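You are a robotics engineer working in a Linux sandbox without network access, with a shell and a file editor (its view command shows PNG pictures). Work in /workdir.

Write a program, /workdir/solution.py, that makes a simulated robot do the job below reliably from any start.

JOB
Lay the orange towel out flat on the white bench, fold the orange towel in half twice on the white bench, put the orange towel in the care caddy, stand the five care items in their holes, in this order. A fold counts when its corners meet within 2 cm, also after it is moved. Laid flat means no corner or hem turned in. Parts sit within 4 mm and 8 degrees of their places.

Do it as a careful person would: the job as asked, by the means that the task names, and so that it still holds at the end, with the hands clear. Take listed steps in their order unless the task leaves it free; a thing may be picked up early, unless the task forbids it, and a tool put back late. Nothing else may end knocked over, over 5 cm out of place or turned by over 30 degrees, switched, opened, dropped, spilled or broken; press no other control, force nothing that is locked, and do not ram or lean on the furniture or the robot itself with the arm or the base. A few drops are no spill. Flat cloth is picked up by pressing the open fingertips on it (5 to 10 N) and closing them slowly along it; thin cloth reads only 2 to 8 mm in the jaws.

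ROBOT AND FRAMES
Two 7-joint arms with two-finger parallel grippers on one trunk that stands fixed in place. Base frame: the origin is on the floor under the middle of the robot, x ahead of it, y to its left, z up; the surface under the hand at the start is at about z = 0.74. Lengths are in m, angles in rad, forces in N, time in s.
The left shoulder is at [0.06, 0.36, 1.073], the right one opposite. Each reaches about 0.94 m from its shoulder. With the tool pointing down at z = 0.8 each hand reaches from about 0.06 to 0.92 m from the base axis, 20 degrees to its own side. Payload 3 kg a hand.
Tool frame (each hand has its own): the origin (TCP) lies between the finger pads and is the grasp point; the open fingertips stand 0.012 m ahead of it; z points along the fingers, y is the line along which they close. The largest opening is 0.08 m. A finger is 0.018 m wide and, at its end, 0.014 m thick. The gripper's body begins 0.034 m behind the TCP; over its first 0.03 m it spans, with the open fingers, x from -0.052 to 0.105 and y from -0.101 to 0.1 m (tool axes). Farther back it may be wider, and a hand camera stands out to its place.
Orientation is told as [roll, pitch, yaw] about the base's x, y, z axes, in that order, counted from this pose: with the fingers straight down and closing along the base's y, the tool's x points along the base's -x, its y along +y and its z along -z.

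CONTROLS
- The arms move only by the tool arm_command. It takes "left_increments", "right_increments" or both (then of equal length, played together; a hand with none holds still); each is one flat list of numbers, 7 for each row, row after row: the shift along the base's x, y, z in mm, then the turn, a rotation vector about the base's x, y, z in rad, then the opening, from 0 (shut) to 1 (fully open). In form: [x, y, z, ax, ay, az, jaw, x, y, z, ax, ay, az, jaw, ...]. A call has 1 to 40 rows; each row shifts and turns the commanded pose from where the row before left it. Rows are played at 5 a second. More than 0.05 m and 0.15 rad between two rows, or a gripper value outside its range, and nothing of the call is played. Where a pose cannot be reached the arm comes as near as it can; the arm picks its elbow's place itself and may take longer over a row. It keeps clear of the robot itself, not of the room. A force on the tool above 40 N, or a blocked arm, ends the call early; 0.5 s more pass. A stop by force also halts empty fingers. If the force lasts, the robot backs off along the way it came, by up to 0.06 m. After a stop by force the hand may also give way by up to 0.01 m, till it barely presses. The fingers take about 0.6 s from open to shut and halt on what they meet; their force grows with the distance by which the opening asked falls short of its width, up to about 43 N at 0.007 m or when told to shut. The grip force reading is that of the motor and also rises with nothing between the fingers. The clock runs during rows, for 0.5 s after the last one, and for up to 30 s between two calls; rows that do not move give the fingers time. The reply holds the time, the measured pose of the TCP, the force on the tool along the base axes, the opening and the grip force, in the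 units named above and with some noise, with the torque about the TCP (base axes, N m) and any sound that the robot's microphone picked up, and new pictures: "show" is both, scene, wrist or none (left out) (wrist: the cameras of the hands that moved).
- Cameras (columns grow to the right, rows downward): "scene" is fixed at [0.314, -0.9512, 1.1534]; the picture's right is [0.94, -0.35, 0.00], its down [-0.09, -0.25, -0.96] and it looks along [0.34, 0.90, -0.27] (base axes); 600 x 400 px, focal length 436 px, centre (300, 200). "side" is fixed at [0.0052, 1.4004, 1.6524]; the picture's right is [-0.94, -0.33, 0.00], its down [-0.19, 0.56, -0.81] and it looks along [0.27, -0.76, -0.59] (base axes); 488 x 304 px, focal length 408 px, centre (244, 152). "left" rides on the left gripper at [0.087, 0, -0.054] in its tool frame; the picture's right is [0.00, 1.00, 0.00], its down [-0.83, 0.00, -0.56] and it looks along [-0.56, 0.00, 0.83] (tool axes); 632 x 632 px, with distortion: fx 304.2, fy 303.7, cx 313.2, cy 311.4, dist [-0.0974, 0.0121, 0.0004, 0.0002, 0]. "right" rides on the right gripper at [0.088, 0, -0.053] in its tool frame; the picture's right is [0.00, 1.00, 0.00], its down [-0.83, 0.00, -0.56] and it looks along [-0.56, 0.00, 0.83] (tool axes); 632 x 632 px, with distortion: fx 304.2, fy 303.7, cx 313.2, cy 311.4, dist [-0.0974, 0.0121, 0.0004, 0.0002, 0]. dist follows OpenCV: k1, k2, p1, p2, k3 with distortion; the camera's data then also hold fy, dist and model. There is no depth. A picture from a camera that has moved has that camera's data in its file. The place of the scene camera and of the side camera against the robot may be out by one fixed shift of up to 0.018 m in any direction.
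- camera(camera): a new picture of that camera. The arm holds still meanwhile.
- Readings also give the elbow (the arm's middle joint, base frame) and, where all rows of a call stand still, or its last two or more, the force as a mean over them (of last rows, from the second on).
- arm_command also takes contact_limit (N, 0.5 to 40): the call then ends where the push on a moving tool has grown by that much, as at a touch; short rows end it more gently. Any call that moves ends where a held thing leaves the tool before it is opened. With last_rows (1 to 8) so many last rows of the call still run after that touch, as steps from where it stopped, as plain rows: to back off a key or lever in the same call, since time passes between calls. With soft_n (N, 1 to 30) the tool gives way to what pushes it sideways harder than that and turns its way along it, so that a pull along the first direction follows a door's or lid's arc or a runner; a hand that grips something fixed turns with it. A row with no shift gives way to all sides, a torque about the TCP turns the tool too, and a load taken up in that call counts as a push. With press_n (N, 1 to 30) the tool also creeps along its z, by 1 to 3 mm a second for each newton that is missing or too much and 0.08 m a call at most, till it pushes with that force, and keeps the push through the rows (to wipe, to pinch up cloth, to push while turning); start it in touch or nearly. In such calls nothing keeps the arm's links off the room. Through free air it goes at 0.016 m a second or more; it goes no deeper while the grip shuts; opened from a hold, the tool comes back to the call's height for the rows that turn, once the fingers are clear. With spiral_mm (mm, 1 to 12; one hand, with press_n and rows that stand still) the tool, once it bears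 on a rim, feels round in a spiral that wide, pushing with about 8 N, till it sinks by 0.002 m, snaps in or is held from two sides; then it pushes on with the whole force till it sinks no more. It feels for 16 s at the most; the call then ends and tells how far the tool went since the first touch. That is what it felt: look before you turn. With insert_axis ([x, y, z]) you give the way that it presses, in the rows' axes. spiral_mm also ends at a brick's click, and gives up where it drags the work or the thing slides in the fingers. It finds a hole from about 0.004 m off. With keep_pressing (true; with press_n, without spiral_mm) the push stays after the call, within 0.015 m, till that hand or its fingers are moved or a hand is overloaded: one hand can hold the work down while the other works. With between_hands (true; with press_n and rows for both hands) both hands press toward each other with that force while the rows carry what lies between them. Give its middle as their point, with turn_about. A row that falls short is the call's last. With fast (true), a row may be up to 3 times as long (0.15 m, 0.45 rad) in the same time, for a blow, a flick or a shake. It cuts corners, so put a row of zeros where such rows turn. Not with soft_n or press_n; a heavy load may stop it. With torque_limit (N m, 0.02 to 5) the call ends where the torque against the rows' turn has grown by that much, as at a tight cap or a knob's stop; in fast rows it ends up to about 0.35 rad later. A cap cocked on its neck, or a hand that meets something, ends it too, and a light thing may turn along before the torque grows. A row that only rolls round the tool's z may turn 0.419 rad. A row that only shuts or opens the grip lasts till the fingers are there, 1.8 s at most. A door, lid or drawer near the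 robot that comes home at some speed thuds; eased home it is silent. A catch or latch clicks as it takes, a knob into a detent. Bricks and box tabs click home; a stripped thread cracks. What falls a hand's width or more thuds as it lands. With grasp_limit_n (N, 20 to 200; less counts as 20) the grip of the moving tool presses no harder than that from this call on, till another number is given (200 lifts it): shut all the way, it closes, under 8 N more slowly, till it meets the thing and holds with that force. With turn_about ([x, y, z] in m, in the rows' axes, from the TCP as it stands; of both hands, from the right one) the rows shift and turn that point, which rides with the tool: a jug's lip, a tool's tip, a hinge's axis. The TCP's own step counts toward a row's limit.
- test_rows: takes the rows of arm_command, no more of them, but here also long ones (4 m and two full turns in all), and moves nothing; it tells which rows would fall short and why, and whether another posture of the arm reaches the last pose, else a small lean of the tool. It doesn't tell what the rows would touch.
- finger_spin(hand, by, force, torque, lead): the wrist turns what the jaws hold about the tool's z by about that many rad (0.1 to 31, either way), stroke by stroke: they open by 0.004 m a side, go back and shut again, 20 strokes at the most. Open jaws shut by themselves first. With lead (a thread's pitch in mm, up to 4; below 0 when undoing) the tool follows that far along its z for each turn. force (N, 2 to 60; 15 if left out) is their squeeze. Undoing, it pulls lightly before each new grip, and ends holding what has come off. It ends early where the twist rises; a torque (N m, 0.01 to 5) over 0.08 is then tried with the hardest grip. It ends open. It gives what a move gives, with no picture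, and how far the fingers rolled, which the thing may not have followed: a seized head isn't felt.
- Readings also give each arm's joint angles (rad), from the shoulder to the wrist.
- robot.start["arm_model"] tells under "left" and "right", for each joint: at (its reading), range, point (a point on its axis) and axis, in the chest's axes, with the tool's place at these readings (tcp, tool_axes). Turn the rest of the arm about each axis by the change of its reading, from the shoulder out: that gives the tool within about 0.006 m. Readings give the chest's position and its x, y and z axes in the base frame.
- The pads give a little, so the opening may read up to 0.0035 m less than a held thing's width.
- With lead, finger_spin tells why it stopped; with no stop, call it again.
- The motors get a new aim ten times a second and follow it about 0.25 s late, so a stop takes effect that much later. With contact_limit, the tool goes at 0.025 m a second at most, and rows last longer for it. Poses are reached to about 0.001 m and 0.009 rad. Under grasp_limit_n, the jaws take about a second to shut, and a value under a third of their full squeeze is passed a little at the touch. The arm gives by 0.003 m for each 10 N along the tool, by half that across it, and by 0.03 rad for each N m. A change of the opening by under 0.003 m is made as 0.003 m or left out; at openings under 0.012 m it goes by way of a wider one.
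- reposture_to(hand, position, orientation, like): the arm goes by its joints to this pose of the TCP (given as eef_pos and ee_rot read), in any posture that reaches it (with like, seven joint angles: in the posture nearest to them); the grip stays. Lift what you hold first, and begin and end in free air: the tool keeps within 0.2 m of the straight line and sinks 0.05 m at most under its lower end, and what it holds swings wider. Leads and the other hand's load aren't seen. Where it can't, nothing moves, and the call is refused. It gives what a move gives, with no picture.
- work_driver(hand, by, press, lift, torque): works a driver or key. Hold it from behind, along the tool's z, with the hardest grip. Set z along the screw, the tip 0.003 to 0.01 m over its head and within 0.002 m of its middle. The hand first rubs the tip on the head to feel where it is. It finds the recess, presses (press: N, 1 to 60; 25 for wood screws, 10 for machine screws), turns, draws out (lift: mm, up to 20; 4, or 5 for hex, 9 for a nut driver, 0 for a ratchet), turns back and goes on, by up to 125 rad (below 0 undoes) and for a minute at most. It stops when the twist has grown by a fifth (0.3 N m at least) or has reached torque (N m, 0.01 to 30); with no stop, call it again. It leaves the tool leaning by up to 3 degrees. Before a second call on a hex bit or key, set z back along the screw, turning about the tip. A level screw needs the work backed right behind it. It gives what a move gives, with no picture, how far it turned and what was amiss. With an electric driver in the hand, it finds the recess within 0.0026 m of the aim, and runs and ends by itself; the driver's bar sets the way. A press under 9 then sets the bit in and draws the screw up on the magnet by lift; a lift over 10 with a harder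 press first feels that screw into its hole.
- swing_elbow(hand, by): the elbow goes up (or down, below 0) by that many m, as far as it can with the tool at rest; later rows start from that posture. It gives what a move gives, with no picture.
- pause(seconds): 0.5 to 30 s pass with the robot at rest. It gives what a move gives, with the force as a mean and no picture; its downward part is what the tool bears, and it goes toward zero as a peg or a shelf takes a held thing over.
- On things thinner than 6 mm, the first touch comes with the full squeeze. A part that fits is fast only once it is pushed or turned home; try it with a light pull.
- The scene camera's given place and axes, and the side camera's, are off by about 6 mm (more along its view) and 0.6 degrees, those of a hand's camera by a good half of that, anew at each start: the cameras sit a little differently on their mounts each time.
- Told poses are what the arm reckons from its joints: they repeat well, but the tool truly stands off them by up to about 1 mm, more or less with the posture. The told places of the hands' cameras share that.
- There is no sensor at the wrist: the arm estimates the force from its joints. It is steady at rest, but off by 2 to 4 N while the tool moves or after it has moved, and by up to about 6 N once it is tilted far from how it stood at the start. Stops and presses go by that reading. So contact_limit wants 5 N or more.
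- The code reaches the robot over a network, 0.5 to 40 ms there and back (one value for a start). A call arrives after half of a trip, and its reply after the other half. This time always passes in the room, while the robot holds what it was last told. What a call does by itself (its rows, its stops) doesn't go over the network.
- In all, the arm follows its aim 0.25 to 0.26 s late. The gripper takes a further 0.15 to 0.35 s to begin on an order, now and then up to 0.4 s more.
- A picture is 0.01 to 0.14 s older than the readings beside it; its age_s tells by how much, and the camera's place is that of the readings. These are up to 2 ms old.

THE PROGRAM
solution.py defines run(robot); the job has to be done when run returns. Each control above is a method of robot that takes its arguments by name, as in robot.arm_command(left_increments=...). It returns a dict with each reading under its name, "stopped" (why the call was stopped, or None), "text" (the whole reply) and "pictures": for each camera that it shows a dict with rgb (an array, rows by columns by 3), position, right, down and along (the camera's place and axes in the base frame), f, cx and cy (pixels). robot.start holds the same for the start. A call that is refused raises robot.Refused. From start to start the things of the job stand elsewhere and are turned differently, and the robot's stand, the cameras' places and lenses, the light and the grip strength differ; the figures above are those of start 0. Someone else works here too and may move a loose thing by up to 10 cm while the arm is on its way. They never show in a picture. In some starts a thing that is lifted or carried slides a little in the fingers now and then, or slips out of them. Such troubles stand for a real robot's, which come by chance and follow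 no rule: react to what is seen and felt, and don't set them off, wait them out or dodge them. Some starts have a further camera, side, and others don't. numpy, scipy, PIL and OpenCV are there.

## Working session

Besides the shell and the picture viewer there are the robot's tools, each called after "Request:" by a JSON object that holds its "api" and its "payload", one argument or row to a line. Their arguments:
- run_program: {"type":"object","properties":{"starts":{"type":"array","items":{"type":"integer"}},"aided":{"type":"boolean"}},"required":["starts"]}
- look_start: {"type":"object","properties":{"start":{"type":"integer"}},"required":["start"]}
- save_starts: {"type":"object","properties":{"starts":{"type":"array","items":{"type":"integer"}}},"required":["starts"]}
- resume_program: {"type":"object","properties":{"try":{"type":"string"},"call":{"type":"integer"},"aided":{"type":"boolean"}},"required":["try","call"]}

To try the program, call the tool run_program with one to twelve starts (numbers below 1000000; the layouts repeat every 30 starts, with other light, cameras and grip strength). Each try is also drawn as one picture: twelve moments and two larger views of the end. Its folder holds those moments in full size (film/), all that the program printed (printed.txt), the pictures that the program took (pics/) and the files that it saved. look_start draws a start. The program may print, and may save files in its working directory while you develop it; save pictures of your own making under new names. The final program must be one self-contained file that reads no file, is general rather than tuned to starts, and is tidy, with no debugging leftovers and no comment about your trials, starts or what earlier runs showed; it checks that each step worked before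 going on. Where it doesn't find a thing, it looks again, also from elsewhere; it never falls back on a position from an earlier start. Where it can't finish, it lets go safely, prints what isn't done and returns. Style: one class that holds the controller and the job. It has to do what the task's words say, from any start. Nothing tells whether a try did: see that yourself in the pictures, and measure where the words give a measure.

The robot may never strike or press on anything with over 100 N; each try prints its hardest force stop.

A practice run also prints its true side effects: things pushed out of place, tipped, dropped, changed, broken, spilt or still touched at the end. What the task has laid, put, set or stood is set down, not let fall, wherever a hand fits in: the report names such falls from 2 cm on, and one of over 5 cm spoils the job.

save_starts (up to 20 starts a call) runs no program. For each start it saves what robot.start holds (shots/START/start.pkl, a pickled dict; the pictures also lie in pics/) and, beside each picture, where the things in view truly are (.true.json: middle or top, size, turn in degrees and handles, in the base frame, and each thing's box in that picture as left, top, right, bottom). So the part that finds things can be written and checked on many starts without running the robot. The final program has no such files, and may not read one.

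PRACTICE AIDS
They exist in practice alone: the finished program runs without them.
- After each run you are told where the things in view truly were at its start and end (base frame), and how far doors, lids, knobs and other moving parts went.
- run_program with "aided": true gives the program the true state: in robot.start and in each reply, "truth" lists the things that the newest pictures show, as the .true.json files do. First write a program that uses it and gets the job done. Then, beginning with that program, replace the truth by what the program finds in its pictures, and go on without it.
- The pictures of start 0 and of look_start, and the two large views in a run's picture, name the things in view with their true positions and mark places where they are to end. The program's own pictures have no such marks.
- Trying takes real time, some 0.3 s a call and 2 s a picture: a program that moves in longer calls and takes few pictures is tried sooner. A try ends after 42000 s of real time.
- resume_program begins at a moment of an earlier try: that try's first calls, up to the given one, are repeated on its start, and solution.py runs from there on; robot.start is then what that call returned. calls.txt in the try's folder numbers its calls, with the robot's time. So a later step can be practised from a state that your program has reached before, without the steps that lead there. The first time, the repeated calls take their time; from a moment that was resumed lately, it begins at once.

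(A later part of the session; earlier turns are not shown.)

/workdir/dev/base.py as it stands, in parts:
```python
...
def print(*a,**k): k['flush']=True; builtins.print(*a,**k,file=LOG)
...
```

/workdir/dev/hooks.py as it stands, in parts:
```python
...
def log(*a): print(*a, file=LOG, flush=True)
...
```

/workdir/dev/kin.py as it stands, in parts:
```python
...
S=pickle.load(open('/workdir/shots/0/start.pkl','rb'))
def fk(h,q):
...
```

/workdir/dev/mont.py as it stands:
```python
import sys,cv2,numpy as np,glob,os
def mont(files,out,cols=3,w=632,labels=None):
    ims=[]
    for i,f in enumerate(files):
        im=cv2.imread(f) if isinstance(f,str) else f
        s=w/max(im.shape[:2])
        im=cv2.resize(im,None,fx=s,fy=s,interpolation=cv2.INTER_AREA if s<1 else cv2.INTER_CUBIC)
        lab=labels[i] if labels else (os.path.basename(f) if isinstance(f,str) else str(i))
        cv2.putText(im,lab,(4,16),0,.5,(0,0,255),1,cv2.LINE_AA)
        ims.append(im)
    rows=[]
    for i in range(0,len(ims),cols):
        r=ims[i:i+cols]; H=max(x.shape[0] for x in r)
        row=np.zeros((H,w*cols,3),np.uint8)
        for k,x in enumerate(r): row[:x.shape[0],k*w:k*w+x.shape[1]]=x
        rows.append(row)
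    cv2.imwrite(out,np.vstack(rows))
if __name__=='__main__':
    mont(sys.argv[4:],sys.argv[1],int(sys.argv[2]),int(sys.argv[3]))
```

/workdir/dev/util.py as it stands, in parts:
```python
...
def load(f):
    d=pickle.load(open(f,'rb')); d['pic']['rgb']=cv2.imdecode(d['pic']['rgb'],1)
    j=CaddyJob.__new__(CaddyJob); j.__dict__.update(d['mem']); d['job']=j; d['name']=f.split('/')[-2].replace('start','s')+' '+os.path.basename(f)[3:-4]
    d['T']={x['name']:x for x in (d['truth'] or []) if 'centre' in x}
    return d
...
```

```bash
cd /workdir/dev; cat p5_items.py; cat seq.py show.py util.py; ls ../runs/045_start3 | head -50
```

```text
    # ------------------------------------------------------------------ the care items in pictures

    @staticmethod
    def ring(width, square, centre=(0.0, 0.0), length=None):
        """Points round a circle or a rectangle, with their outward normals: rows of x, y, nx, ny."""
        if not square:
            normals = toward(np.arange(32) * np.pi / 16).T
            return np.c_[centre + normals * width / 2, normals]
        half = np.array([length or width, width]) / 2
        normals = np.repeat([[1.0, 0.0], [0.0, 1.0], [-1.0, 0.0], [0.0, -1.0]], 8, axis=0)
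        sideways = np.abs(normals[:, ::-1]) * np.tile(np.linspace(-0.8, 0.8, 8), 4)[:, None]
        return np.c_[centre + (normals + sideways) * half, normals]

    def fit_edges(self, picture, shape, z, xy, reach, angles):
        """Lays a shape's edges on those in the picture, within `reach` of xy: place, angle and how well they agree."""
        cell = 0.0005
        low = np.asarray(xy) - (np.linalg.norm(shape[:, :2], axis=1).max() + reach + 0.012)
        view = np.log(self.top_down(picture, low, 2 * np.asarray(xy) - low, z, cell=cell).astype(np.float32) + 12)

        def best(blur, xy, reach, step, angles):
            slopes = np.stack(np.gradient(cv2.GaussianBlur(view, (0, 0), blur), axis=(0, 1)), -1) * blur
            shifts = np.arange(-reach, reach + step / 2, step)
            places = xy + np.stack(np.meshgrid(shifts, shifts), -1).reshape(-1, 2)
            found = []
            for angle in angles:
                turn = np.array([toward(angle), perp(toward(angle))])
                cells = np.rint((places[:, None] + shape[:, :2] @ turn - low) / cell).astype(int)
                across = np.einsum("pkcn,kn->pkc", slopes[cells[..., 0], cells[..., 1]], shape[:, 2:] @ turn)
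                strength = np.linalg.norm(across, axis=2)
                scores = (strength / (strength + 0.05)).mean(1)
                found.append((scores.max(), angle, places[scores.argmax()]))
            return max(found, key=lambda one: one[0])

        _, angle, xy = best(2.5, xy, reach, 0.001, angles)
        spacing = angles[1] - angles[0] if len(angles) > 1 else 0.0
        score, angle, xy = best(1.3, xy, 0.001, 0.00025, np.unique(angle + spacing * np.linspace(-0.8, 0.8, 9)))
        return xy, angle, score

    def hole(self, item):
        return self.caddy_point(HOLE_ALONG, item.hole[0])

    def on_rack(self, point):
        offset, along = point[:2] - self.caddy_point(HOLE_ALONG, 0), self.caddy["along"]
        return abs(offset @ along) < 0.04 and abs(cross(along, offset)) < CADDY_SIZE[1] / 2 + 0.005

    def find_rack(self, picture):
        """Corrects the caddy's place by the rims of the holes and the rack's long sides."""
        near, far = np.subtract(RACK_ALONG, HOLE_ALONG)
        sides = [(x, y, 1.0, 0.0) for x in (near, far) for y in np.linspace(-0.1, 0.1, 20)]
        shape = np.vstack([self.ring(item.hole[1], item.square, (0.0, item.hole[0])) for item in ITEMS] + [sides])
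        xy, angle, score = self.fit_edges(picture, shape, RACK_Z, self.caddy_point(HOLE_ALONG, 0), 0.012,
                                          heading(self.caddy["along"]) + np.linspace(-0.06, 0.06, 7))
        if score < 0.25:
            return False
        self.caddy = {"middle": xy - HOLE_ALONG * toward(angle), "along": toward(angle)}
        return True

    def patches(self, picture, item):
        """How much each pixel looks like the middle of the item's telltale patch, and the best sight lines to it."""
        tone = np.log(self.balanced(picture))
        colours = np.dstack([tone[..., 0] - tone[..., 1], tone[..., 2] - tone[..., 1], tone.max(2)])
        match = ((colours > item.low) & (colours < item.high)).all(2).astype(np.float32)
        match[385:] = 0
        size = picture["f"] * item.parts[-1][2] / (picture["position"][2] - BENCH_Z - item.mark)
        likeness = cv2.GaussianBlur(match, (0, 0), size / 3) - cv2.GaussianBlur(match, (0, 0), size)
        peaks = np.argwhere((likeness > 0.15) & (likeness >= cv2.dilate(likeness, np.ones((11, 11)))))
        peaks = peaks[np.argsort(-likeness[tuple(peaks.T)])[:10]]
        lines = self.sight_lines(picture, peaks[:, ::-1]) @ picture["axes"] if len(peaks) else []
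        return likeness, [unit(line) for line in lines]

    def locate(self, item, pictures):
        """The place of the item's telltale patch, where sight lines from two pictures meet; or None."""
        if item is BRUSH:       # black bristles do not show against the rack, but the wooden handle does
            axis = [[*self.hole(item), RACK_Z + z] for z in (0.005, 0.01, 0.015)]
            shown = [self.balanced(p)[tuple(self.pixels(p, axis).T[::-1])] for p in pictures[:3]]
            if all(np.median(colours[:, 0] / colours[:, 2]) > 1.4 for colours in shown[:2]):
                return np.r_[self.hole(item), FLOOR_Z + item.mark]
        seen = [(picture, *self.patches(picture, item)) for picture in pictures]
        best, best_score = None, 0.7
        for (first, _, lines), (second, _, others) in combinations(seen, 2):
            for a, b in product(lines, others):
                s, t = np.linalg.lstsq(np.c_[a, -b], second["position"] - first["position"], rcond=None)[0]
                ends = first["position"] + s * a, second["position"] + t * b
                point = np.mean(ends, axis=0)
                if (dist(*ends) > 0.006 or not BENCH_Z < point[2] < RACK_Z + item.mark + 0.01
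                        or point[0] < self.near_x - 0.03 or point[1] < self.right_y - 0.03
                        or (item is BRUSH and point[2] < RACK_Z + 0.04 and self.on_rack(point))):
                    continue
                votes = sorted(likeness[tuple(self.pixels(picture, point)[::-1])] for picture, likeness, _ in seen)
                if sum(votes[-3:]) > best_score:
                    best, best_score = point, sum(votes[-3:])
        return best

    def find_items(self):
        """The caddy and every item that can be found, looking from more places while one is missing."""
        self.park("right")
        pictures, places = [], {}
        views = ((0.2, 0.6), (0.13, 0.74), (0.22, 0.84), (0.3, 0.66), (0.12, 0.5), (0.16, 0.98), (0.4, 0.8), (0.15, 0.33))
        for dx, dy in views:
            pictures.append(self.look_down("left", (self.near_x + dx, self.right_y + dy), 0.4))
            if len(pictures) == 1 and not self.find_rack(pictures[0]):
                self.look_for_caddy()
            if len(pictures) >= 3:
                found = {item: self.locate(item, pictures) for item in ITEMS if item not in places}
                places.update({item: point for item, point in found.items() if point is not None})
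                if len(places) == len(ITEMS):
                    break
        return places

    def in_hole(self, item, mark):
        return dist(mark[:2], self.hole(item)) < 0.015 and -0.02 < mark[2] - item.mark - FLOOR_Z < 0.011

    @staticmethod
    def top_of(item, mark):
        """The top of an item if it stands: on the bench, on the stock board or on something higher."""
        foot = mark[2] - item.mark + 0.002
        return np.r_[mark[:2], (foot if foot > BOARD_Z + 0.007 else np.clip(foot, BENCH_Z, BOARD_Z)) + item.parts[-1][1]]

    def look_over(self, hand, point, yaw):
        """A picture from straight above a point."""
        camera = np.array([point[0], point[1], max(point[2] + 0.13, 0.95)])
        tcp = camera.copy()
        for _ in range(4):
            goal = self.aloft(hand, tcp, tcp[2], yaw)
            tcp += camera - goal[:3] - axes_of(goal) @ CAMERA
        self.travel(hand, goal)
        return self.snap(hand)

    def look_at_item(self, hand, item, mark, yaw):
        """A close look: whether the item stands, the place of its top and its angle; None if it is not there."""
        top, (_, height, width) = self.top_of(item, mark), item.parts[-1]
        picture = self.look_over(hand, top, yaw)
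        readings = []
        if mark[2] > BENCH_Z + item.mark - 0.018:
            angles = np.arange(18) * np.pi / 36 if item.square else [0.0]
            xy, angle, score = self.fit_edges(picture, self.ring(width, item.square), top[2] - 0.001, mark[:2], 0.011, angles)
            readings.append((score, True, np.r_[xy, top[2]], angle))
        if mark[2] < BENCH_Z + item.mark - 0.004 or self.on_rack(mark):
            patch = height / 2 if len(item.parts) == 1 else height - 0.007
            z = max(mark[2] + 0.002 - (width / 2 if item.square else 0.0), BENCH_Z + width / 2)
            shape = np.vstack([self.ring(w, True, ((a + b) / 2 - patch, 0.0), b - a) for a, b, w in item.parts])
            xy, angle, score = self.fit_edges(picture, shape, z + (width / 2 if item.square else 0.0), mark[:2], 0.008,
                                              np.arange(72) * np.pi / 36)
            readings.append((score, False, np.r_[xy + (height - patch) * toward(angle), z], angle))
        score, *reading = max(readings, key=lambda one: one[0])
        return reading if score > 0.45 else None

    # ------------------------------------------------------------------ handling the care items

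    def obstacles(self, places, but):
        """Points on the caddy's rim and on the other items."""
        rim = self.ring(CADDY_SIZE[1], True, length=CADDY_SIZE[0])[:, :2]
        rim = np.vstack([rim, rim * 1.25]).clip(-np.divide(CADDY_SIZE, 2), np.divide(CADDY_SIZE, 2))
        points = [[*self.caddy_point(*p), BENCH_Z + CADDY_HEIGHT] for p in rim]
        for item, mark in places.items():
            if item is not but:
                foot = min(self.top_of(item, mark)[2] - item.parts[-1][1], mark[2] - item.mark + 0.018)
                points += [[*p, foot + top] for _, top, width in item.parts
                           for p in self.ring(width, False, mark[:2])[::4, :2]]
        return np.array(points)

    @staticmethod
    def clearance(at, opening, points):
        """Room between points and the fingers, body and camera of a hand."""
        x, y, z = ((points - at[:3]) @ axes_of(at)).T
        fingers = np.max([np.abs(x) - 0.012, np.abs(y) - opening / 2 - 0.016 - 1.5 * np.maximum(-z - 0.008, 0), z - TIP], 0)
        body = np.max([-0.052 - x, x - 0.105, np.abs(y) - 0.1, z + 0.034], 0)
        return float(np.minimum(fingers, body).min())

    def hand_for(self, item, point):
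        """The hand that can stand upright at the point; if both can, one that also gets to the item's hole."""
        def slack(hand, xy):
            return 0.245 - abs(self.stretch(hand, xy, point[2]) - 0.46)

        return max(HANDS, key=lambda h: (slack(h, point) > 0, slack(h, self.hole(item)) > 0, h == "left", slack(h, point)))

    def grasp_pose(self, hand, item, top, places, angle=None):
        """The upright grasp with the most room round it, and that room. `angle` is that of a square item's sides."""
        middle = self.middle_yaw(hand, top)
        yaws = np.arange(-16, 16) * np.pi / 8 if angle is None else angle + np.arange(-5, 6) * np.pi / 2
        points = self.obstacles(places, item)
        grasps = [pose(top, top[2] - item.grip, yaw) for yaw in yaws if abs(yaw - middle) < 2.4]
        rooms = [self.clearance(at, item.parts[-1][2] + 0.024, points) for at in grasps]
        return max(zip(grasps, rooms), key=lambda pair: min(pair[1], 0.01) - 0.001 * abs(pair[0][5] - middle))

    def holds(self, hand, item):
        return self.jaw[hand] == 0 and abs(self.width(hand) - item.parts[-1][2]) < 0.006

    def release(self, hand):
        """Opens the fingers a little and draws them straight back."""
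        self.set_jaws([hand], min(self.width(hand) + 0.014, OPEN))
        at = self.here(hand)
        back = at - np.r_[0.04 * axes_of(at)[:, 2], 0, 0, 0]
        self.go(hand, back, back + [0, 0, 0.06, 0, 0, 0], step=0.02)

    def close_on(self, hand, item, at):
        """Goes in along the fingers, grips and lifts; False if the hand met something or holds nothing."""
        before = at - np.r_[0.03 * axes_of(at)[:, 2], 0, 0, 0]
        if self.go(hand, before + [0, 0, 0.02, 0, 0, 0], before, step=0.025) and self.go(
                hand, at, step=0.005, contact_limit=8):
            self.set_jaws([hand], 0.0)
        if self.holds(hand, item):
            self.go(hand, self.raised(hand, 0.035), step=0.012)
        if not self.holds(hand, item):
            self.release(hand)
        return self.holds(hand, item)

    def set_down(self, hand, foot, tilt=0.0):
        """Stands the held item, whose foot is that far under the TCP, on the free bench right of the caddy."""
        wide = hand == "right" and tilt != 0
        xy = np.array([self.near_x + 0.2, self.wall_y() - 0.25] if wide else [self.near_x + 0.1, self.wall_y() - 0.08])
        yaw = self.azimuth(hand, xy) - SIDE[hand] * np.pi / 2
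        self.travel(hand, pose(xy, 0.87 + foot, yaw), 0.87 + foot)
        self.go(hand, *[tilted(xy, z + foot, yaw, tilt) for z in (0.85, BENCH_Z + 0.02)], step=0.03)
        self.go(hand, self.raised(hand, -0.04), step=0.005, contact_limit=6)
        self.release(hand)

    def set_upright(self, item, top, angle, places):
        """Takes a lying item near its top, turns it upright and stands it on the bench."""
        foot = item.parts[-1][1] - 0.009
        spot, z = top[:2] - 0.009 * toward(angle), max(top[2] + 0.002, BENCH_Z + 0.017)
        points, opening = self.obstacles(places, item), item.parts[-1][2] + 0.02
        options = []
        for hand, (side, lean) in product(HANDS, ((-1, 0.65), (1, 0.3), (1, 0.0))):
            middle = self.middle_yaw(hand, spot)
            at = tilted(spot, z, middle + wrap(heading(-side * toward(angle)) - middle), side * lean)
            outward = at[3:5] @ toward(self.azimuth(hand, spot))
            if (0.215 < self.stretch(hand, spot, z, outward) < 0.7 and abs(at[5] - middle) < 2.6
                    and (side > 0 or foot > 0.068)):
                options.append((min(self.clearance(at, opening, points), 0.008) + 0.003 * lean, hand, at, side * lean - side * np.pi / 2))
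        for _, hand, at, tilt in sorted(options, key=lambda option: -option[0]):
            self.park(OTHER[hand], far=True)
            self.jaw[hand] = opening
            if self.travel(hand, at + [0, 0, 0.14, 0, 0, 0], 0.93) and self.close_on(hand, item, at):
                self.set_down(hand, foot, tilt)
                return

    def insert(self, hand, item):
        """Carries the held item to the rack and lowers it into its hole; False if it still holds it outside."""
        foot = item.parts[-1][1] - item.grip

        def over(xy, z):
            return self.aloft(hand, xy, z + foot, heading(self.caddy["along"]) - SIDE[hand] * np.pi / 2)

        def seated():
            return self.here(hand)[2] - foot < FLOOR_Z + 0.009

        self.travel(hand, over(self.caddy_point(0.065, -SIDE[hand] * 0.075), 0.85), 0.85 + foot)
        if not (self.holds(hand, item) and self.find_rack(self.snap(hand))):
            return False
        for spiral in (4, 7):
            self.go(hand, over(self.hole(item), 0.85), over(self.hole(item), RACK_Z + 0.009), step=0.025, rest=1)
            if not self.holds(hand, item):
                return False
            self.go(hand, over(self.hole(item), FLOOR_Z - 0.003), step=0.005, contact_limit=6)
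            for options in ({}, {"spiral_mm": spiral}):
                if not seated():
                    self.play({hand: [[0] * 7] * 10}, press_n=8, **options)
            if seated():
                self.release(hand)
                return True
            self.go(hand, self.raised(hand, 0.03), step=0.015)
        return False

    def stand(self, item, places):
        """One go at an item; True if it was felt to sink into its hole."""
        top = self.top_of(item, places[item])
        hand = self.hand_for(item, top)
        self.park(OTHER[hand], far=True)
        self.jaw[hand] = item.parts[-1][2] + 0.024
        reading = self.look_at_item(hand, item, places[item], self.grasp_pose(hand, item, top, places)[0][5])
        if reading is None:
            return False
        stands, top, angle = reading
        if not stands:
            self.set_upright(item, top, angle, places)
        elif self.close_on(hand, item, self.grasp_pose(hand, item, top, places, angle if item.square else None)[0]):
            if self.stretch(hand, self.hole(item), top[2]) < 0.705 and self.insert(hand, item):
                return True
            if self.holds(hand, item):
                self.set_down(hand, item.parts[-1][1] - item.grip)
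            else:
                self.release(hand)
        return False

    def stand_items(self):
        """Stands the items in their holes and checks after each where they all are."""
        tries, seated = dict.fromkeys(ITEMS, 0), dict.fromkeys(ITEMS, False)
        while True:
            places = self.find_items()
            left = [item for item in ITEMS if not (seated[item] and item in places and self.in_hole(item, places[item]))]
            if not left:
                return
            tops = {item: self.top_of(item, places[item]) for item in left if item in places and tries[item] < 6}
            if not tops:
                raise Unfinished("not in its hole: " + ", ".join(item.name for item in left))
            roomy = [item for item, top in tops.items()
                     if self.grasp_pose(self.hand_for(item, top), item, top, places)[1] > 0.003]
            item = (roomy or list(tops))[0]
            tries[item] += 1
            seated[item] = self.stand(item, places)

from util import *
import re
# seq.py run... : one line of small top-down pictures per overview look
ims=[];lab=[]
W=int(sys.argv[2]); cols=int(sys.argv[1])
for r in sys.argv[3:]:
    for f in files(r+'/my_*.pkl'):
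        if re.search('survey|lowest|take.pkl|take_tip|genexpr|look_for',f): continue
        d=load(f); j=d['job']; low=np.array([j.near_x-.01,j.right_y-.02]); im=j.top_down(d['pic'],low,low+[.52,.48],.742).copy()
        px=lambda p:tuple(int(v) for v in ((np.array(p[:2])-low)*1000)[::-1])
        ol=j.outline(d['pic'])
        if ol is not None:
            for t in j.tips(ol): cv2.circle(im,px(t['point']),9,(0,255,0) if t['clean'] else (0,0,255),2)
        t=d['T'].get('orange towel')
        if t:
            for c in t['own_corners']: cv2.circle(im,px(c),4,(0,0,0),-1)
        ims.append(im[:,:,::-1].copy()); lab.append('%s #%d %s%s %s'%(r.split('start')[1],j.calls,d['hand'][0],os.path.basename(f)[9],t['lies_open'] if t else ''))
mont(ims,'/workdir/v/a.png',cols,W,lab); print(len(ims))
from util import *
# show.py cols w [o] patterns : raw pictures, or top-down with tips when 'o' is given
a=sys.argv[3:]; o=a[0]=='o'; ims=[];lab=[]
for f in files(*a[o:]):
    if f.endswith('.png'): ims.append(cv2.imread(f)); lab.append(f[-30:]); continue
    d=load(f); im=d['pic']['rgb']; j=d['job']
    if o and j.caddy:
        low=np.array([j.near_x-.02,j.right_y-.03]); im=j.top_down(d['pic'],low,low+[.62,.56],.742).copy()
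        px=lambda p:tuple(int(v) for v in ((np.array(p[:2])-low)*1000)[::-1])
        ol=j.outline(d['pic'])
        if ol is not None:
            for t in j.tips(ol):
                cv2.circle(im,px(t['point']),7,(0,255,0) if t['clean'] else (0,0,255),1)
        if 'orange towel' in d['T']:
            for c in d['T']['orange towel']['own_corners']: cv2.circle(im,px(c),2,(0,0,0),-1)
    ims.append(im[:,:,::-1].copy()); lab.append(d['name'])
mont(ims,'/workdir/v/a.png',int(sys.argv[1]),int(sys.argv[2]),lab); print(len(ims))
import sys,glob,pickle,os,cv2,numpy as np
sys.path.insert(0,'/workdir/dev')
from mont import mont
from job import *
np.set_printoptions(precision=4,suppress=True,linewidth=200)
def load(f):
    d=pickle.load(open(f,'rb')); d['pic']['rgb']=cv2.imdecode(d['pic']['rgb'],1)
    j=CaddyJob.__new__(CaddyJob); j.__dict__.update(d['mem']); d['job']=j; d['name']=f.split('/')[-2].replace('start','s')+' '+os.path.basename(f)[3:-4]
    d['T']={x['name']:x for x in (d['truth'] or []) if 'centre' in x}
    return d
def files(*pats):
    return [f for p in pats for f in sorted(glob.glob('/workdir/runs/'+p))]
calls.txt
film
film.png
log.txt
my_001_r_look_for_bench.pkl
my_002_r_survey.pkl
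my_003_r_look_for_bench.pkl
my_004_l_survey.pkl
my_005_l_look_for_caddy.pkl
my_006_r_lay_flat.pkl
my_007_r_take.pkl
my_008_l_lowest_point.pkl
my_009_l_lowest_point.pkl
my_010_r_lay_flat.pkl
my_011_r_lay_flat.pkl
my_012_r_lay_flat.pkl
pics
printed.txt
solution.py
```

```bash
cd /workdir/dev; cat kin.py; sed -n 1,200p ../runs/045_start3/log.txt | cut -c1-260 | sed -n 25,90p; cat ../runs/045_start3/printed.txt
```

```text
import pickle,numpy as np
from scipy.spatial.transform import Rotation as R
np.set_printoptions(precision=3,suppress=True,linewidth=200)
S=pickle.load(open('/workdir/shots/0/start.pkl','rb'))
def fk(h,q):
    m=S['arm_model'][h]; P=np.array(m['point'],float); A=np.array(m['axis'],float); t=np.array(m['tcp']); T=np.array(m['tool_axes'],float)
    for i in range(7):
        r=R.from_rotvec(A[i]/np.linalg.norm(A[i])*(q[i]-m['at'][i])); o=P[i].copy()
        P[i+1:]=r.apply(P[i+1:]-o)+o if i<6 else P[i+1:]
        if i<6: A[i+1:]=r.apply(A[i+1:])
        t=r.apply(t-o)+o; T=r.apply(T)
    J=np.vstack([np.cross(A,t-P).T,A.T])
    return P+[0,0,1.073],t+[0,0,1.073],T,J
if __name__=='__main__':
    for q in ([-1.69,-0.67,2.15,2.81,1.7,0.56,-2.38],S['arm_model']['right']['at'],[0,.35,0,2.8,0,0,0],[0,.45,0,2.5,0,.19,0],[0,.7,0,1.8,0,.64,0]):
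        P,t,T,J=fk('right',q); print(t,'elbow',P[3],'sv',np.linalg.svd(J)[1],'gain',np.abs(np.linalg.pinv(J.T)[:3]).max(1), 'lever z',J[2])
> take_diagonal <(700, 2)> 
> take {right: tip[ 0.458 -0.426] a95 f2.3 l0.035/0.044} 
      #16 t=24.3 r[ 0.448 -0.411  0.84   0.001 -0.001  2.372] F[-0.2, 2.6, -0.9] w0.0361 g0  Q [ 0.16  0.06 -0.28  2.75  0.05  0.33 -2.54]
   PIC 7 #17 right take ([[0.49, -0.395, 0.753], [0.424, -0.368, 0.742], [0.441, -0.169, 0.741], [0.397, -0.345, 0.741]], 0.18)
      #18 t=26.1 r[ 0.451 -0.407  0.764  0.     0.     2.372] F[1.0, 2.3, -2.2] w0.0361 g0  Q [ 0.04  0.34 -0.09  2.69  0.27  0.12 -2.69]
      #19 t=28.2 r[ 0.452 -0.408  0.757  0.006  0.006  2.375] F[-1.7, 1.6, 7.7] w0.0361 g0  Q [-0.01  0.37 -0.05  2.68  0.28  0.09 -2.71]
      #20 t=29.8 r[ 0.452 -0.408  0.757  0.004  0.001  2.373] F[-1.1, -0.4, 8.3] w0.0129 g15  Q [ 0.    0.37 -0.06  2.68  0.28  0.09 -2.7 ]
      #21 t=30.7 r[ 0.452 -0.408  0.757  0.004  0.001  2.373] F[-1.2, -0.3, 8.5] w0.0129 g14  Q [ 0.    0.37 -0.06  2.68  0.28  0.09 -2.7 ]
      #22 t=32.3 r[ 0.451 -0.408  0.768  0.     0.     2.374] F[0.7, 0.7, -2.0] w0.0034 g20  Q [ 0.03  0.32 -0.1   2.7   0.25  0.13 -2.68]
< take True t=32 #22 real=43
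> take_lowest left 
      #23 t=34.4 r[ 0.451 -0.408  1.09   0.     0.     2.372] F[-0.2, 1.5, -2.2] w0.0034 g20  Q [ 0.16 -0.51 -0.26  2.51 -0.14  1.13 -2.38]
      #24 t=39.7 l[ 0.46  -0.     1.14   0.342 -1.256 -1.305] F[-1.7, 0.0, 2.2] w0.0801 g0 r[ 0.521 -0.213  1.47   0.343  1.254  1.306] F[0.1, 1.1, -3.1] w0.0034 g19  Q [ 1.39 -0.39 -0.69  2.46  1.84  0.48 -2.31] [ 0.39 -0.44 -0.32  1.9   1.12  1.26 -1.38]
      #25 t=40.4 r[ 0.52  -0.213  1.47   0.343  1.254  1.306] F[0.4, 1.1, -3.0] w0.0034 g20  Q [ 0.39 -0.45 -0.32  1.9   1.12  1.26 -1.38]
      #26 t=46.3 r[ 0.52  -0.213  1.469  0.344  1.252  1.299] F[0.4, 1.1, -2.3] w0.0034 g20 {'fast': True} Q [ 0.38 -0.45 -0.31  1.91  1.12  1.26 -1.37]
> lowest_point left 
      #27 t=50.2 l[ 0.414 -0.05   1.12   0.35  -1.247 -1.297] F[-1.2, 0.6, 1.5] w0.0801 g0  Q [ 1.43 -0.32 -0.59  2.46  2.14  0.43 -2.49]
   PIC 8 #28 left lowest_point ([[0.538, -0.211, 1.433], [0.531, -0.207, 1.26], [0.602, -0.213, 1.089], [0.523, -0.126, 1.193]], 0.1)
      #29 t=51.8 l[ 0.534 -0.049  1.116  0.349 -1.254 -1.299] F[-1.2, 0.6, 0.2] w0.0801 g0  Q [ 1.34 -0.01 -0.73  2.22  1.93  0.71 -2.26]
   PIC 9 #30 left lowest_point ([[0.538, -0.21, 1.433], [0.53, -0.204, 1.26], [0.598, -0.21, 1.089], [0.523, -0.121, 1.194]], 0.11)
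< lowest_point [ 0.594 -0.205  1.087] t=52 #30 real=105
      #31 t=54.0 l[ 0.596 -0.207  1.103  0.35  -1.252 -1.297] F[-1.9, 1.4, 1.1] w0.0801 g0  Q [ 1.33  0.52 -0.69  1.7   2.09  0.75 -2.03]
      #32 t=55.5 l[ 0.595 -0.207  1.103  0.344 -1.254 -1.311] F[-1.6, -0.1, 1.2] w0.0017 g22  Q [ 1.36  0.53 -0.72  1.7   2.1   0.77 -2.03]
< take_lowest True t=56 #32 real=115
      #33 t=57.8 l[ 0.52  -0.213  1.421  0.348 -1.255 -1.3  ] F[0.1, 0.8, 0.8] w0.0017 g22 r[ 0.482 -0.348  1.29   0.347  1.257  1.3  ] F[0.8, 0.4, -1.7] w0.0034 g20  Q [ 1.57  0.18 -0.79  1.47  1.23  0.57 -1.18] [ 0.28 -0.58 -0.57  2.32  1.03  1.38 -1.77]
      #34 t=59.6 r[ 0.482 -0.349  1.29   0.351  1.254  1.298] F[0.4, 0.6, -1.8] w0.0801 g0  Q [ 0.28 -0.58 -0.57  2.32  1.03  1.38 -1.77]
> take_lowest right 
      #35 t=61.0 l[ 0.52  -0.213  1.47   0.347 -1.254 -1.3  ] F[-0.5, 1.3, 0.2] w0.0017 g22 r[ 0.462 -0.425  1.139  0.35   1.256  1.3  ] F[1.4, 1.2, -3.0] w0.0801 g0  Q [ 1.52  0.23 -0.8   1.32  1.15  0.65 -1.04] [ 0.26 -0.4  -0.84  2.45  0.96  1.48 -2.15]
      #36 t=61.8 l[ 0.52  -0.213  1.47   0.347 -1.254 -1.3  ] F[-0.8, 1.5, 0.2] w0.0017 g22  Q [ 1.52  0.23 -0.8   1.32  1.15  0.65 -1.04]
      #37 t=65.8 l[ 0.561 -0.214  1.471  0.352 -1.248 -1.295] F[-1.9, -0.6, 0.9] w0.0000 g14 {'fast': True} Q [ 1.42  0.38 -0.88  1.16  1.29  0.79 -1.04]
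      TEXT ['stopped in row 11 (left hand): the held thing left the tool; the commanded pose is now the measured one']
< take_lowest False t=66 #37 real=144
< take_diagonal False t=66 #37 real=144
< open_out None t=66 #37 real=144
      #38 t=67.2 l[ 0.561 -0.214  1.471  0.351 -1.246 -1.295] F[-1.4, -0.1, 1.0] w0.0448 g0  Q [ 1.42  0.38 -0.87  1.15  1.29  0.79 -1.03]
      #39 t=68.7 l[ 0.56  -0.213  1.505  0.399 -0.949 -1.295] F[-0.5, -0.6, 1.1] w0.0448 g0  Q [ 1.11  0.65 -0.92  0.54  1.09  1.18 -0.63]
      TEXT ['left hand out of reach, approached as far as the arm can: row 3 (row 3: the arm is stretched; short by 0.007 m and 0.052 rad)']
      #40 t=73.7 l[ 0.419  0.3    1.1   -0.002 -0.004 -0.002] F[-1.2, -1.2, 2.3] w0.0448 g0  Q [ 0.96 -0.78 -0.67  2.54 -0.47  1.29  0.58]
      #41 t=75.9 l[ 0.42   0.299  1.1    0.002 -0.005 -0.002] F[-0.4, -0.3, 0.2] w0.0448 g0 {'hand': 'left', 'position': [0.4193, 0.2997, 1.1], 'orientation': [-0.004, 0.002, -0.002], 'like': [-0.16627678487344083, -0.3, 0.0, 2.3, 0.0, 1.1, -0.1642807848801074
      #42 t=80.4 r[ 0.538 -0.34   1.19  -0.298  0.002 -0.007] F[-1.3, 0.7, -1.2] w0.0801 g0  Q [ 0.16 -0.06 -0.12  1.79  0.01  1.71  0.05]
   PIC 10 #43 right lay_flat ([[0.178, -0.32, 0.037], [0.295, -0.258, 0.004], [0.213, -0.168, 0.073], [0.153, -0.194, 0.004]], 0.35)
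      #44 t=81.8 r[ 0.658 -0.34   1.19  -0.298 -0.001  0.004] F[0.7, 0.9, -1.5] w0.0801 g0  Q [ 0.13  0.36 -0.13  1.23  0.05  1.85  0.  ]
   PIC 11 #45 right lay_flat ([[0.178, -0.32, 0.037], [0.295, -0.258, 0.004], [0.213, -0.168, 0.073], [0.153, -0.194, 0.004]], 0.35)
      #46 t=83.6 r[ 0.488 -0.19   1.19  -0.302 -0.003  0.002] F[-1.7, 1.1, -1.4] w0.0801 g0  Q [ 0.31 -0.13  0.02  1.87  0.1   1.69  0.33]
   PIC 12 #47 right lay_flat ([[0.178, -0.32, 0.037], [0.295, -0.258, 0.004], [0.213, -0.168, 0.073], [0.153, -0.194, 0.004]], 0.35)
Traceback (most recent call last):
  File "solution.py", line 1339, in run
    globals().get('experiment', Dev.run)(job)
    ~~~~~~~~~~~~~~~~~~~~~~~~~~~~~~~~~~~~^^^^^
  File "solution.py", line 1391, in experiment
    o = job.lay_flat(); tstate(job, 'flat', None); t0 = job.state['time_s']; cap[0] = 900
  File "solution.py", line 1329, in w
    r = fn(self, *a, **k)
  File "solution.py", line 812, in lay_flat
    outline = self.look_at_towel()
  File "solution.py", line 1389, in limited
    return orig(self, *a)
  File "solution.py", line 457, in look_at_towel
    raise Unfinished("the towel was not found")
<run_path>.Unfinished: the towel was not found

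END {mount: {left: [0.002 0.002 0.001], right: [ 0.002  0.001 -0.002]}, near_x: 0.2430, right_y: -0.5590, caddy: {middle: [0.444 0.005], along: [1. 0.]}}
<run_path>.Unfinished: the towel was not found
```

View /workdir/runs/045_start3/film.png

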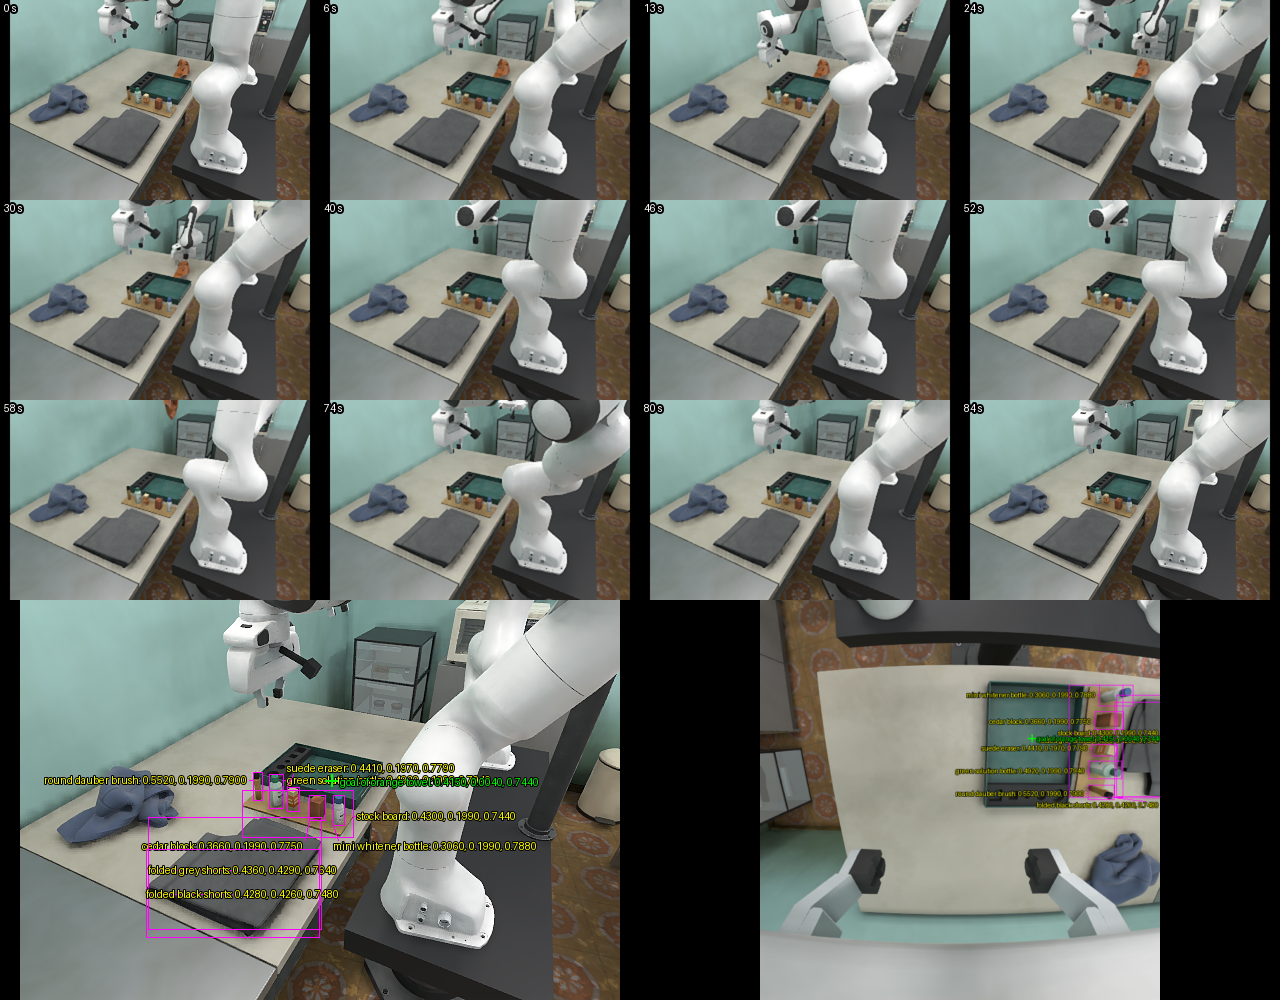

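```bash
cd /workdir/dev; cat > t18.py <<'E'
import glob,re,sys,numpy as np
from kin import fk
np.set_printoptions(precision=2,suppress=True,linewidth=200)
rows=[]
for d in sorted(sum([glob.glob('/workdir/runs/%s*'%r) for r in sys.argv[1:]],[])):
    try: L=open(d+'/log.txt').read().split('\n')
    except: continue
    for i,l in enumerate(L):
        m=re.match(r'\s+#(\d+) t=',l)
        if not m: continue
        hs=re.findall(r' ([lr])\[([^\]]*)\] F\[([^\]]*)\] w([\d.-]+)',l); Q=re.findall(r'\[([^\]]*)\]',l.split(' Q ')[-1])
        nxt=L[i+1] if 'TEXT' in L[i+1] else ''
        for (h,p,F,w),q in zip(hs,Q):
            p=np.array(p.split(),float); q=np.array(q.split(),float); H='left' if h=='l' else 'right'
            if 'left the tool' in nxt and H+' hand' in nxt and p[2]>0.79: print('LOST',d.split('/')[-1],m.group(1),h,p,'fast' in l)
            if p[2]<0.758 and np.linalg.norm(p[3:5])<.05 and len(q)==7 and 'press_n' not in l:
                J=fk(H,q)[3]; G=np.linalg.pinv(J.T)[:3]
                f=re.search(r'\(%s hand\).*limit at (\d+)'%H,nxt)
                rows.append((np.hypot(p[0]-.06,abs(p[1]-(.36 if h=='l' else -.36))),np.linalg.svd(J)[1][-1],np.linalg.norm(G,2),q[3],q[5],q[4],int(f.group(1)) if f else 0))
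R=np.array(rows); print(len(R))
for name,c,edges in (('r',0,[.2,.29,.31,.33,.345,.36,.375,.39,.42,.5,.9]),('sv',1,[0,.01,.02,.03,.04,.05,.06,.08,.1,.15,1]),('q4',3,[0,2.5,2.6,2.7,2.75,2.8,2.85,2.9,3.1])):
    print(name,[('%.3f'%a,int(((R[:,c]>=a)&(R[:,c]<b)&(R[:,-1]>0)).sum()),int(((R[:,c]>=a)&(R[:,c]<b)).sum())) for a,b in zip(edges,edges[1:])])
print(R[R[:,-1]>0].round(3))
E
python3 t18.py 038 039 040 041 042 043 044 045; python3 -c "
import pickle;S=pickle.load(open('/workdir/shots/0/start.pkl','rb'));print(S['arm_model']['right'])"
```

```text
LOST 045_start3 37 l [ 0.56 -0.21  1.47  0.35 -1.25 -1.29] True
1418
r [('0.200', 7, 71), ('0.290', 4, 72), ('0.310', 4, 130), ('0.330', 4, 109), ('0.345', 1, 85), ('0.360', 1, 25), ('0.375', 0, 41), ('0.390', 0, 66), ('0.420', 0, 187), ('0.500', 0, 632)]
sv [('0.000', 0, 0), ('0.010', 0, 0), ('0.020', 0, 10), ('0.030', 0, 27), ('0.040', 2, 72), ('0.050', 3, 75), ('0.060', 4, 86), ('0.080', 8, 121), ('0.100', 4, 161), ('0.150', 0, 866)]
q4 [('0.000', 0, 795), ('2.500', 0, 24), ('2.600', 0, 81), ('2.700', 0, 77), ('2.750', 2, 102), ('2.800', 13, 212), ('2.850', 2, 81), ('2.900', 4, 46)]
[[ 0.33  0.06 14.11  2.82 -0.05  0.76 52.  ]
 [ 0.37  0.12  7.02  2.75  0.04  0.33 41.  ]
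 [ 0.32  0.13  6.49  2.91 -0.08  0.2  50.  ]
 [ 0.3   0.09  9.69  2.94 -0.11  0.5  60.  ]
 [ 0.28  0.09 10.55  2.84  0.52  1.7  68.  ]
 [ 0.28  0.1  10.3   2.83  0.53  1.7  53.  ]
 [ 0.28  0.07 12.99  2.82  0.27  1.65 58.  ]
 [ 0.28  0.09 11.41  2.82  0.37  1.69 50.  ]
 [ 0.28  0.1  10.26  2.83  0.53  1.7  57.  ]
 [ 0.28  0.1  10.08  2.82  0.53  1.71 53.  ]
 [ 0.28  0.1  10.14  2.82  0.54  1.69 62.  ]
 [ 0.32  0.1   7.98  2.9  -0.06  0.34 55.  ]
 [ 0.33  0.07 12.21  2.82 -0.    0.62 51.  ]
 [ 0.33  0.06 15.5   2.82  0.    0.78 58.  ]
 [ 0.32  0.05 19.18  2.83 -0.02  0.93 46.  ]
 [ 0.31  0.06 15.46  2.88 -0.06  0.76 50.  ]
 [ 0.3   0.05 19.74  2.86 -0.05  0.92 61.  ]
 [ 0.34  0.06 15.79  2.76  0.08  0.96 70.  ]
 [ 0.3   0.07 12.71  2.91 -0.09  0.61 48.  ]
 [ 0.34  0.11  7.47  2.83 -0.01 -0.32 49.  ]
 [ 0.35  0.1   8.78  2.8   0.01 -0.43 66.  ]]
{'at': [0.40108, -0.08971, 0.08779, 2.32042, 0.0096, 0.91193, 0.48223], 'range': [[-2.86234, 2.86234], [-1.72788, 1.72788], [-2.86234, 2.86234], [0.10472, 3.03687], [-2.86234, 2.86234], [-0.57596, 3.12414], [-3.64774, 2.07694]], 'point': [[0.06, -0.36, 0.0], [0.06, -0.36, 0.0], [0.0339, -0.3711, 0.3147], [0.1065, -0.3324, 0.3221], [0.4196, -0.1675, 0.1517], [0.4196, -0.1675, 0.1517], [0.4974, -0.1268, 0.0446]], 'axis': [[0.0, 0.0, 1.0], [-0.3904, 0.9207, 0.0], [-0.0825, -0.035, 0.996], [-0.4693, 0.883, -0.0079], [0.6997, 0.3664, -0.6133], [-0.4641, 0.8858, -0.0003], [-0.0011, -0.0009, -1.0]], 'slides': [False, False, False, False, False, False, False], 'tcp': [0.4973, -0.1269, -0.0554], 'tool_axes': [[-1.0, -0.0004, 0.0011], [-0.0004, 1.0, -0.0009], [-0.0011, -0.0009, -1.0]]}
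```

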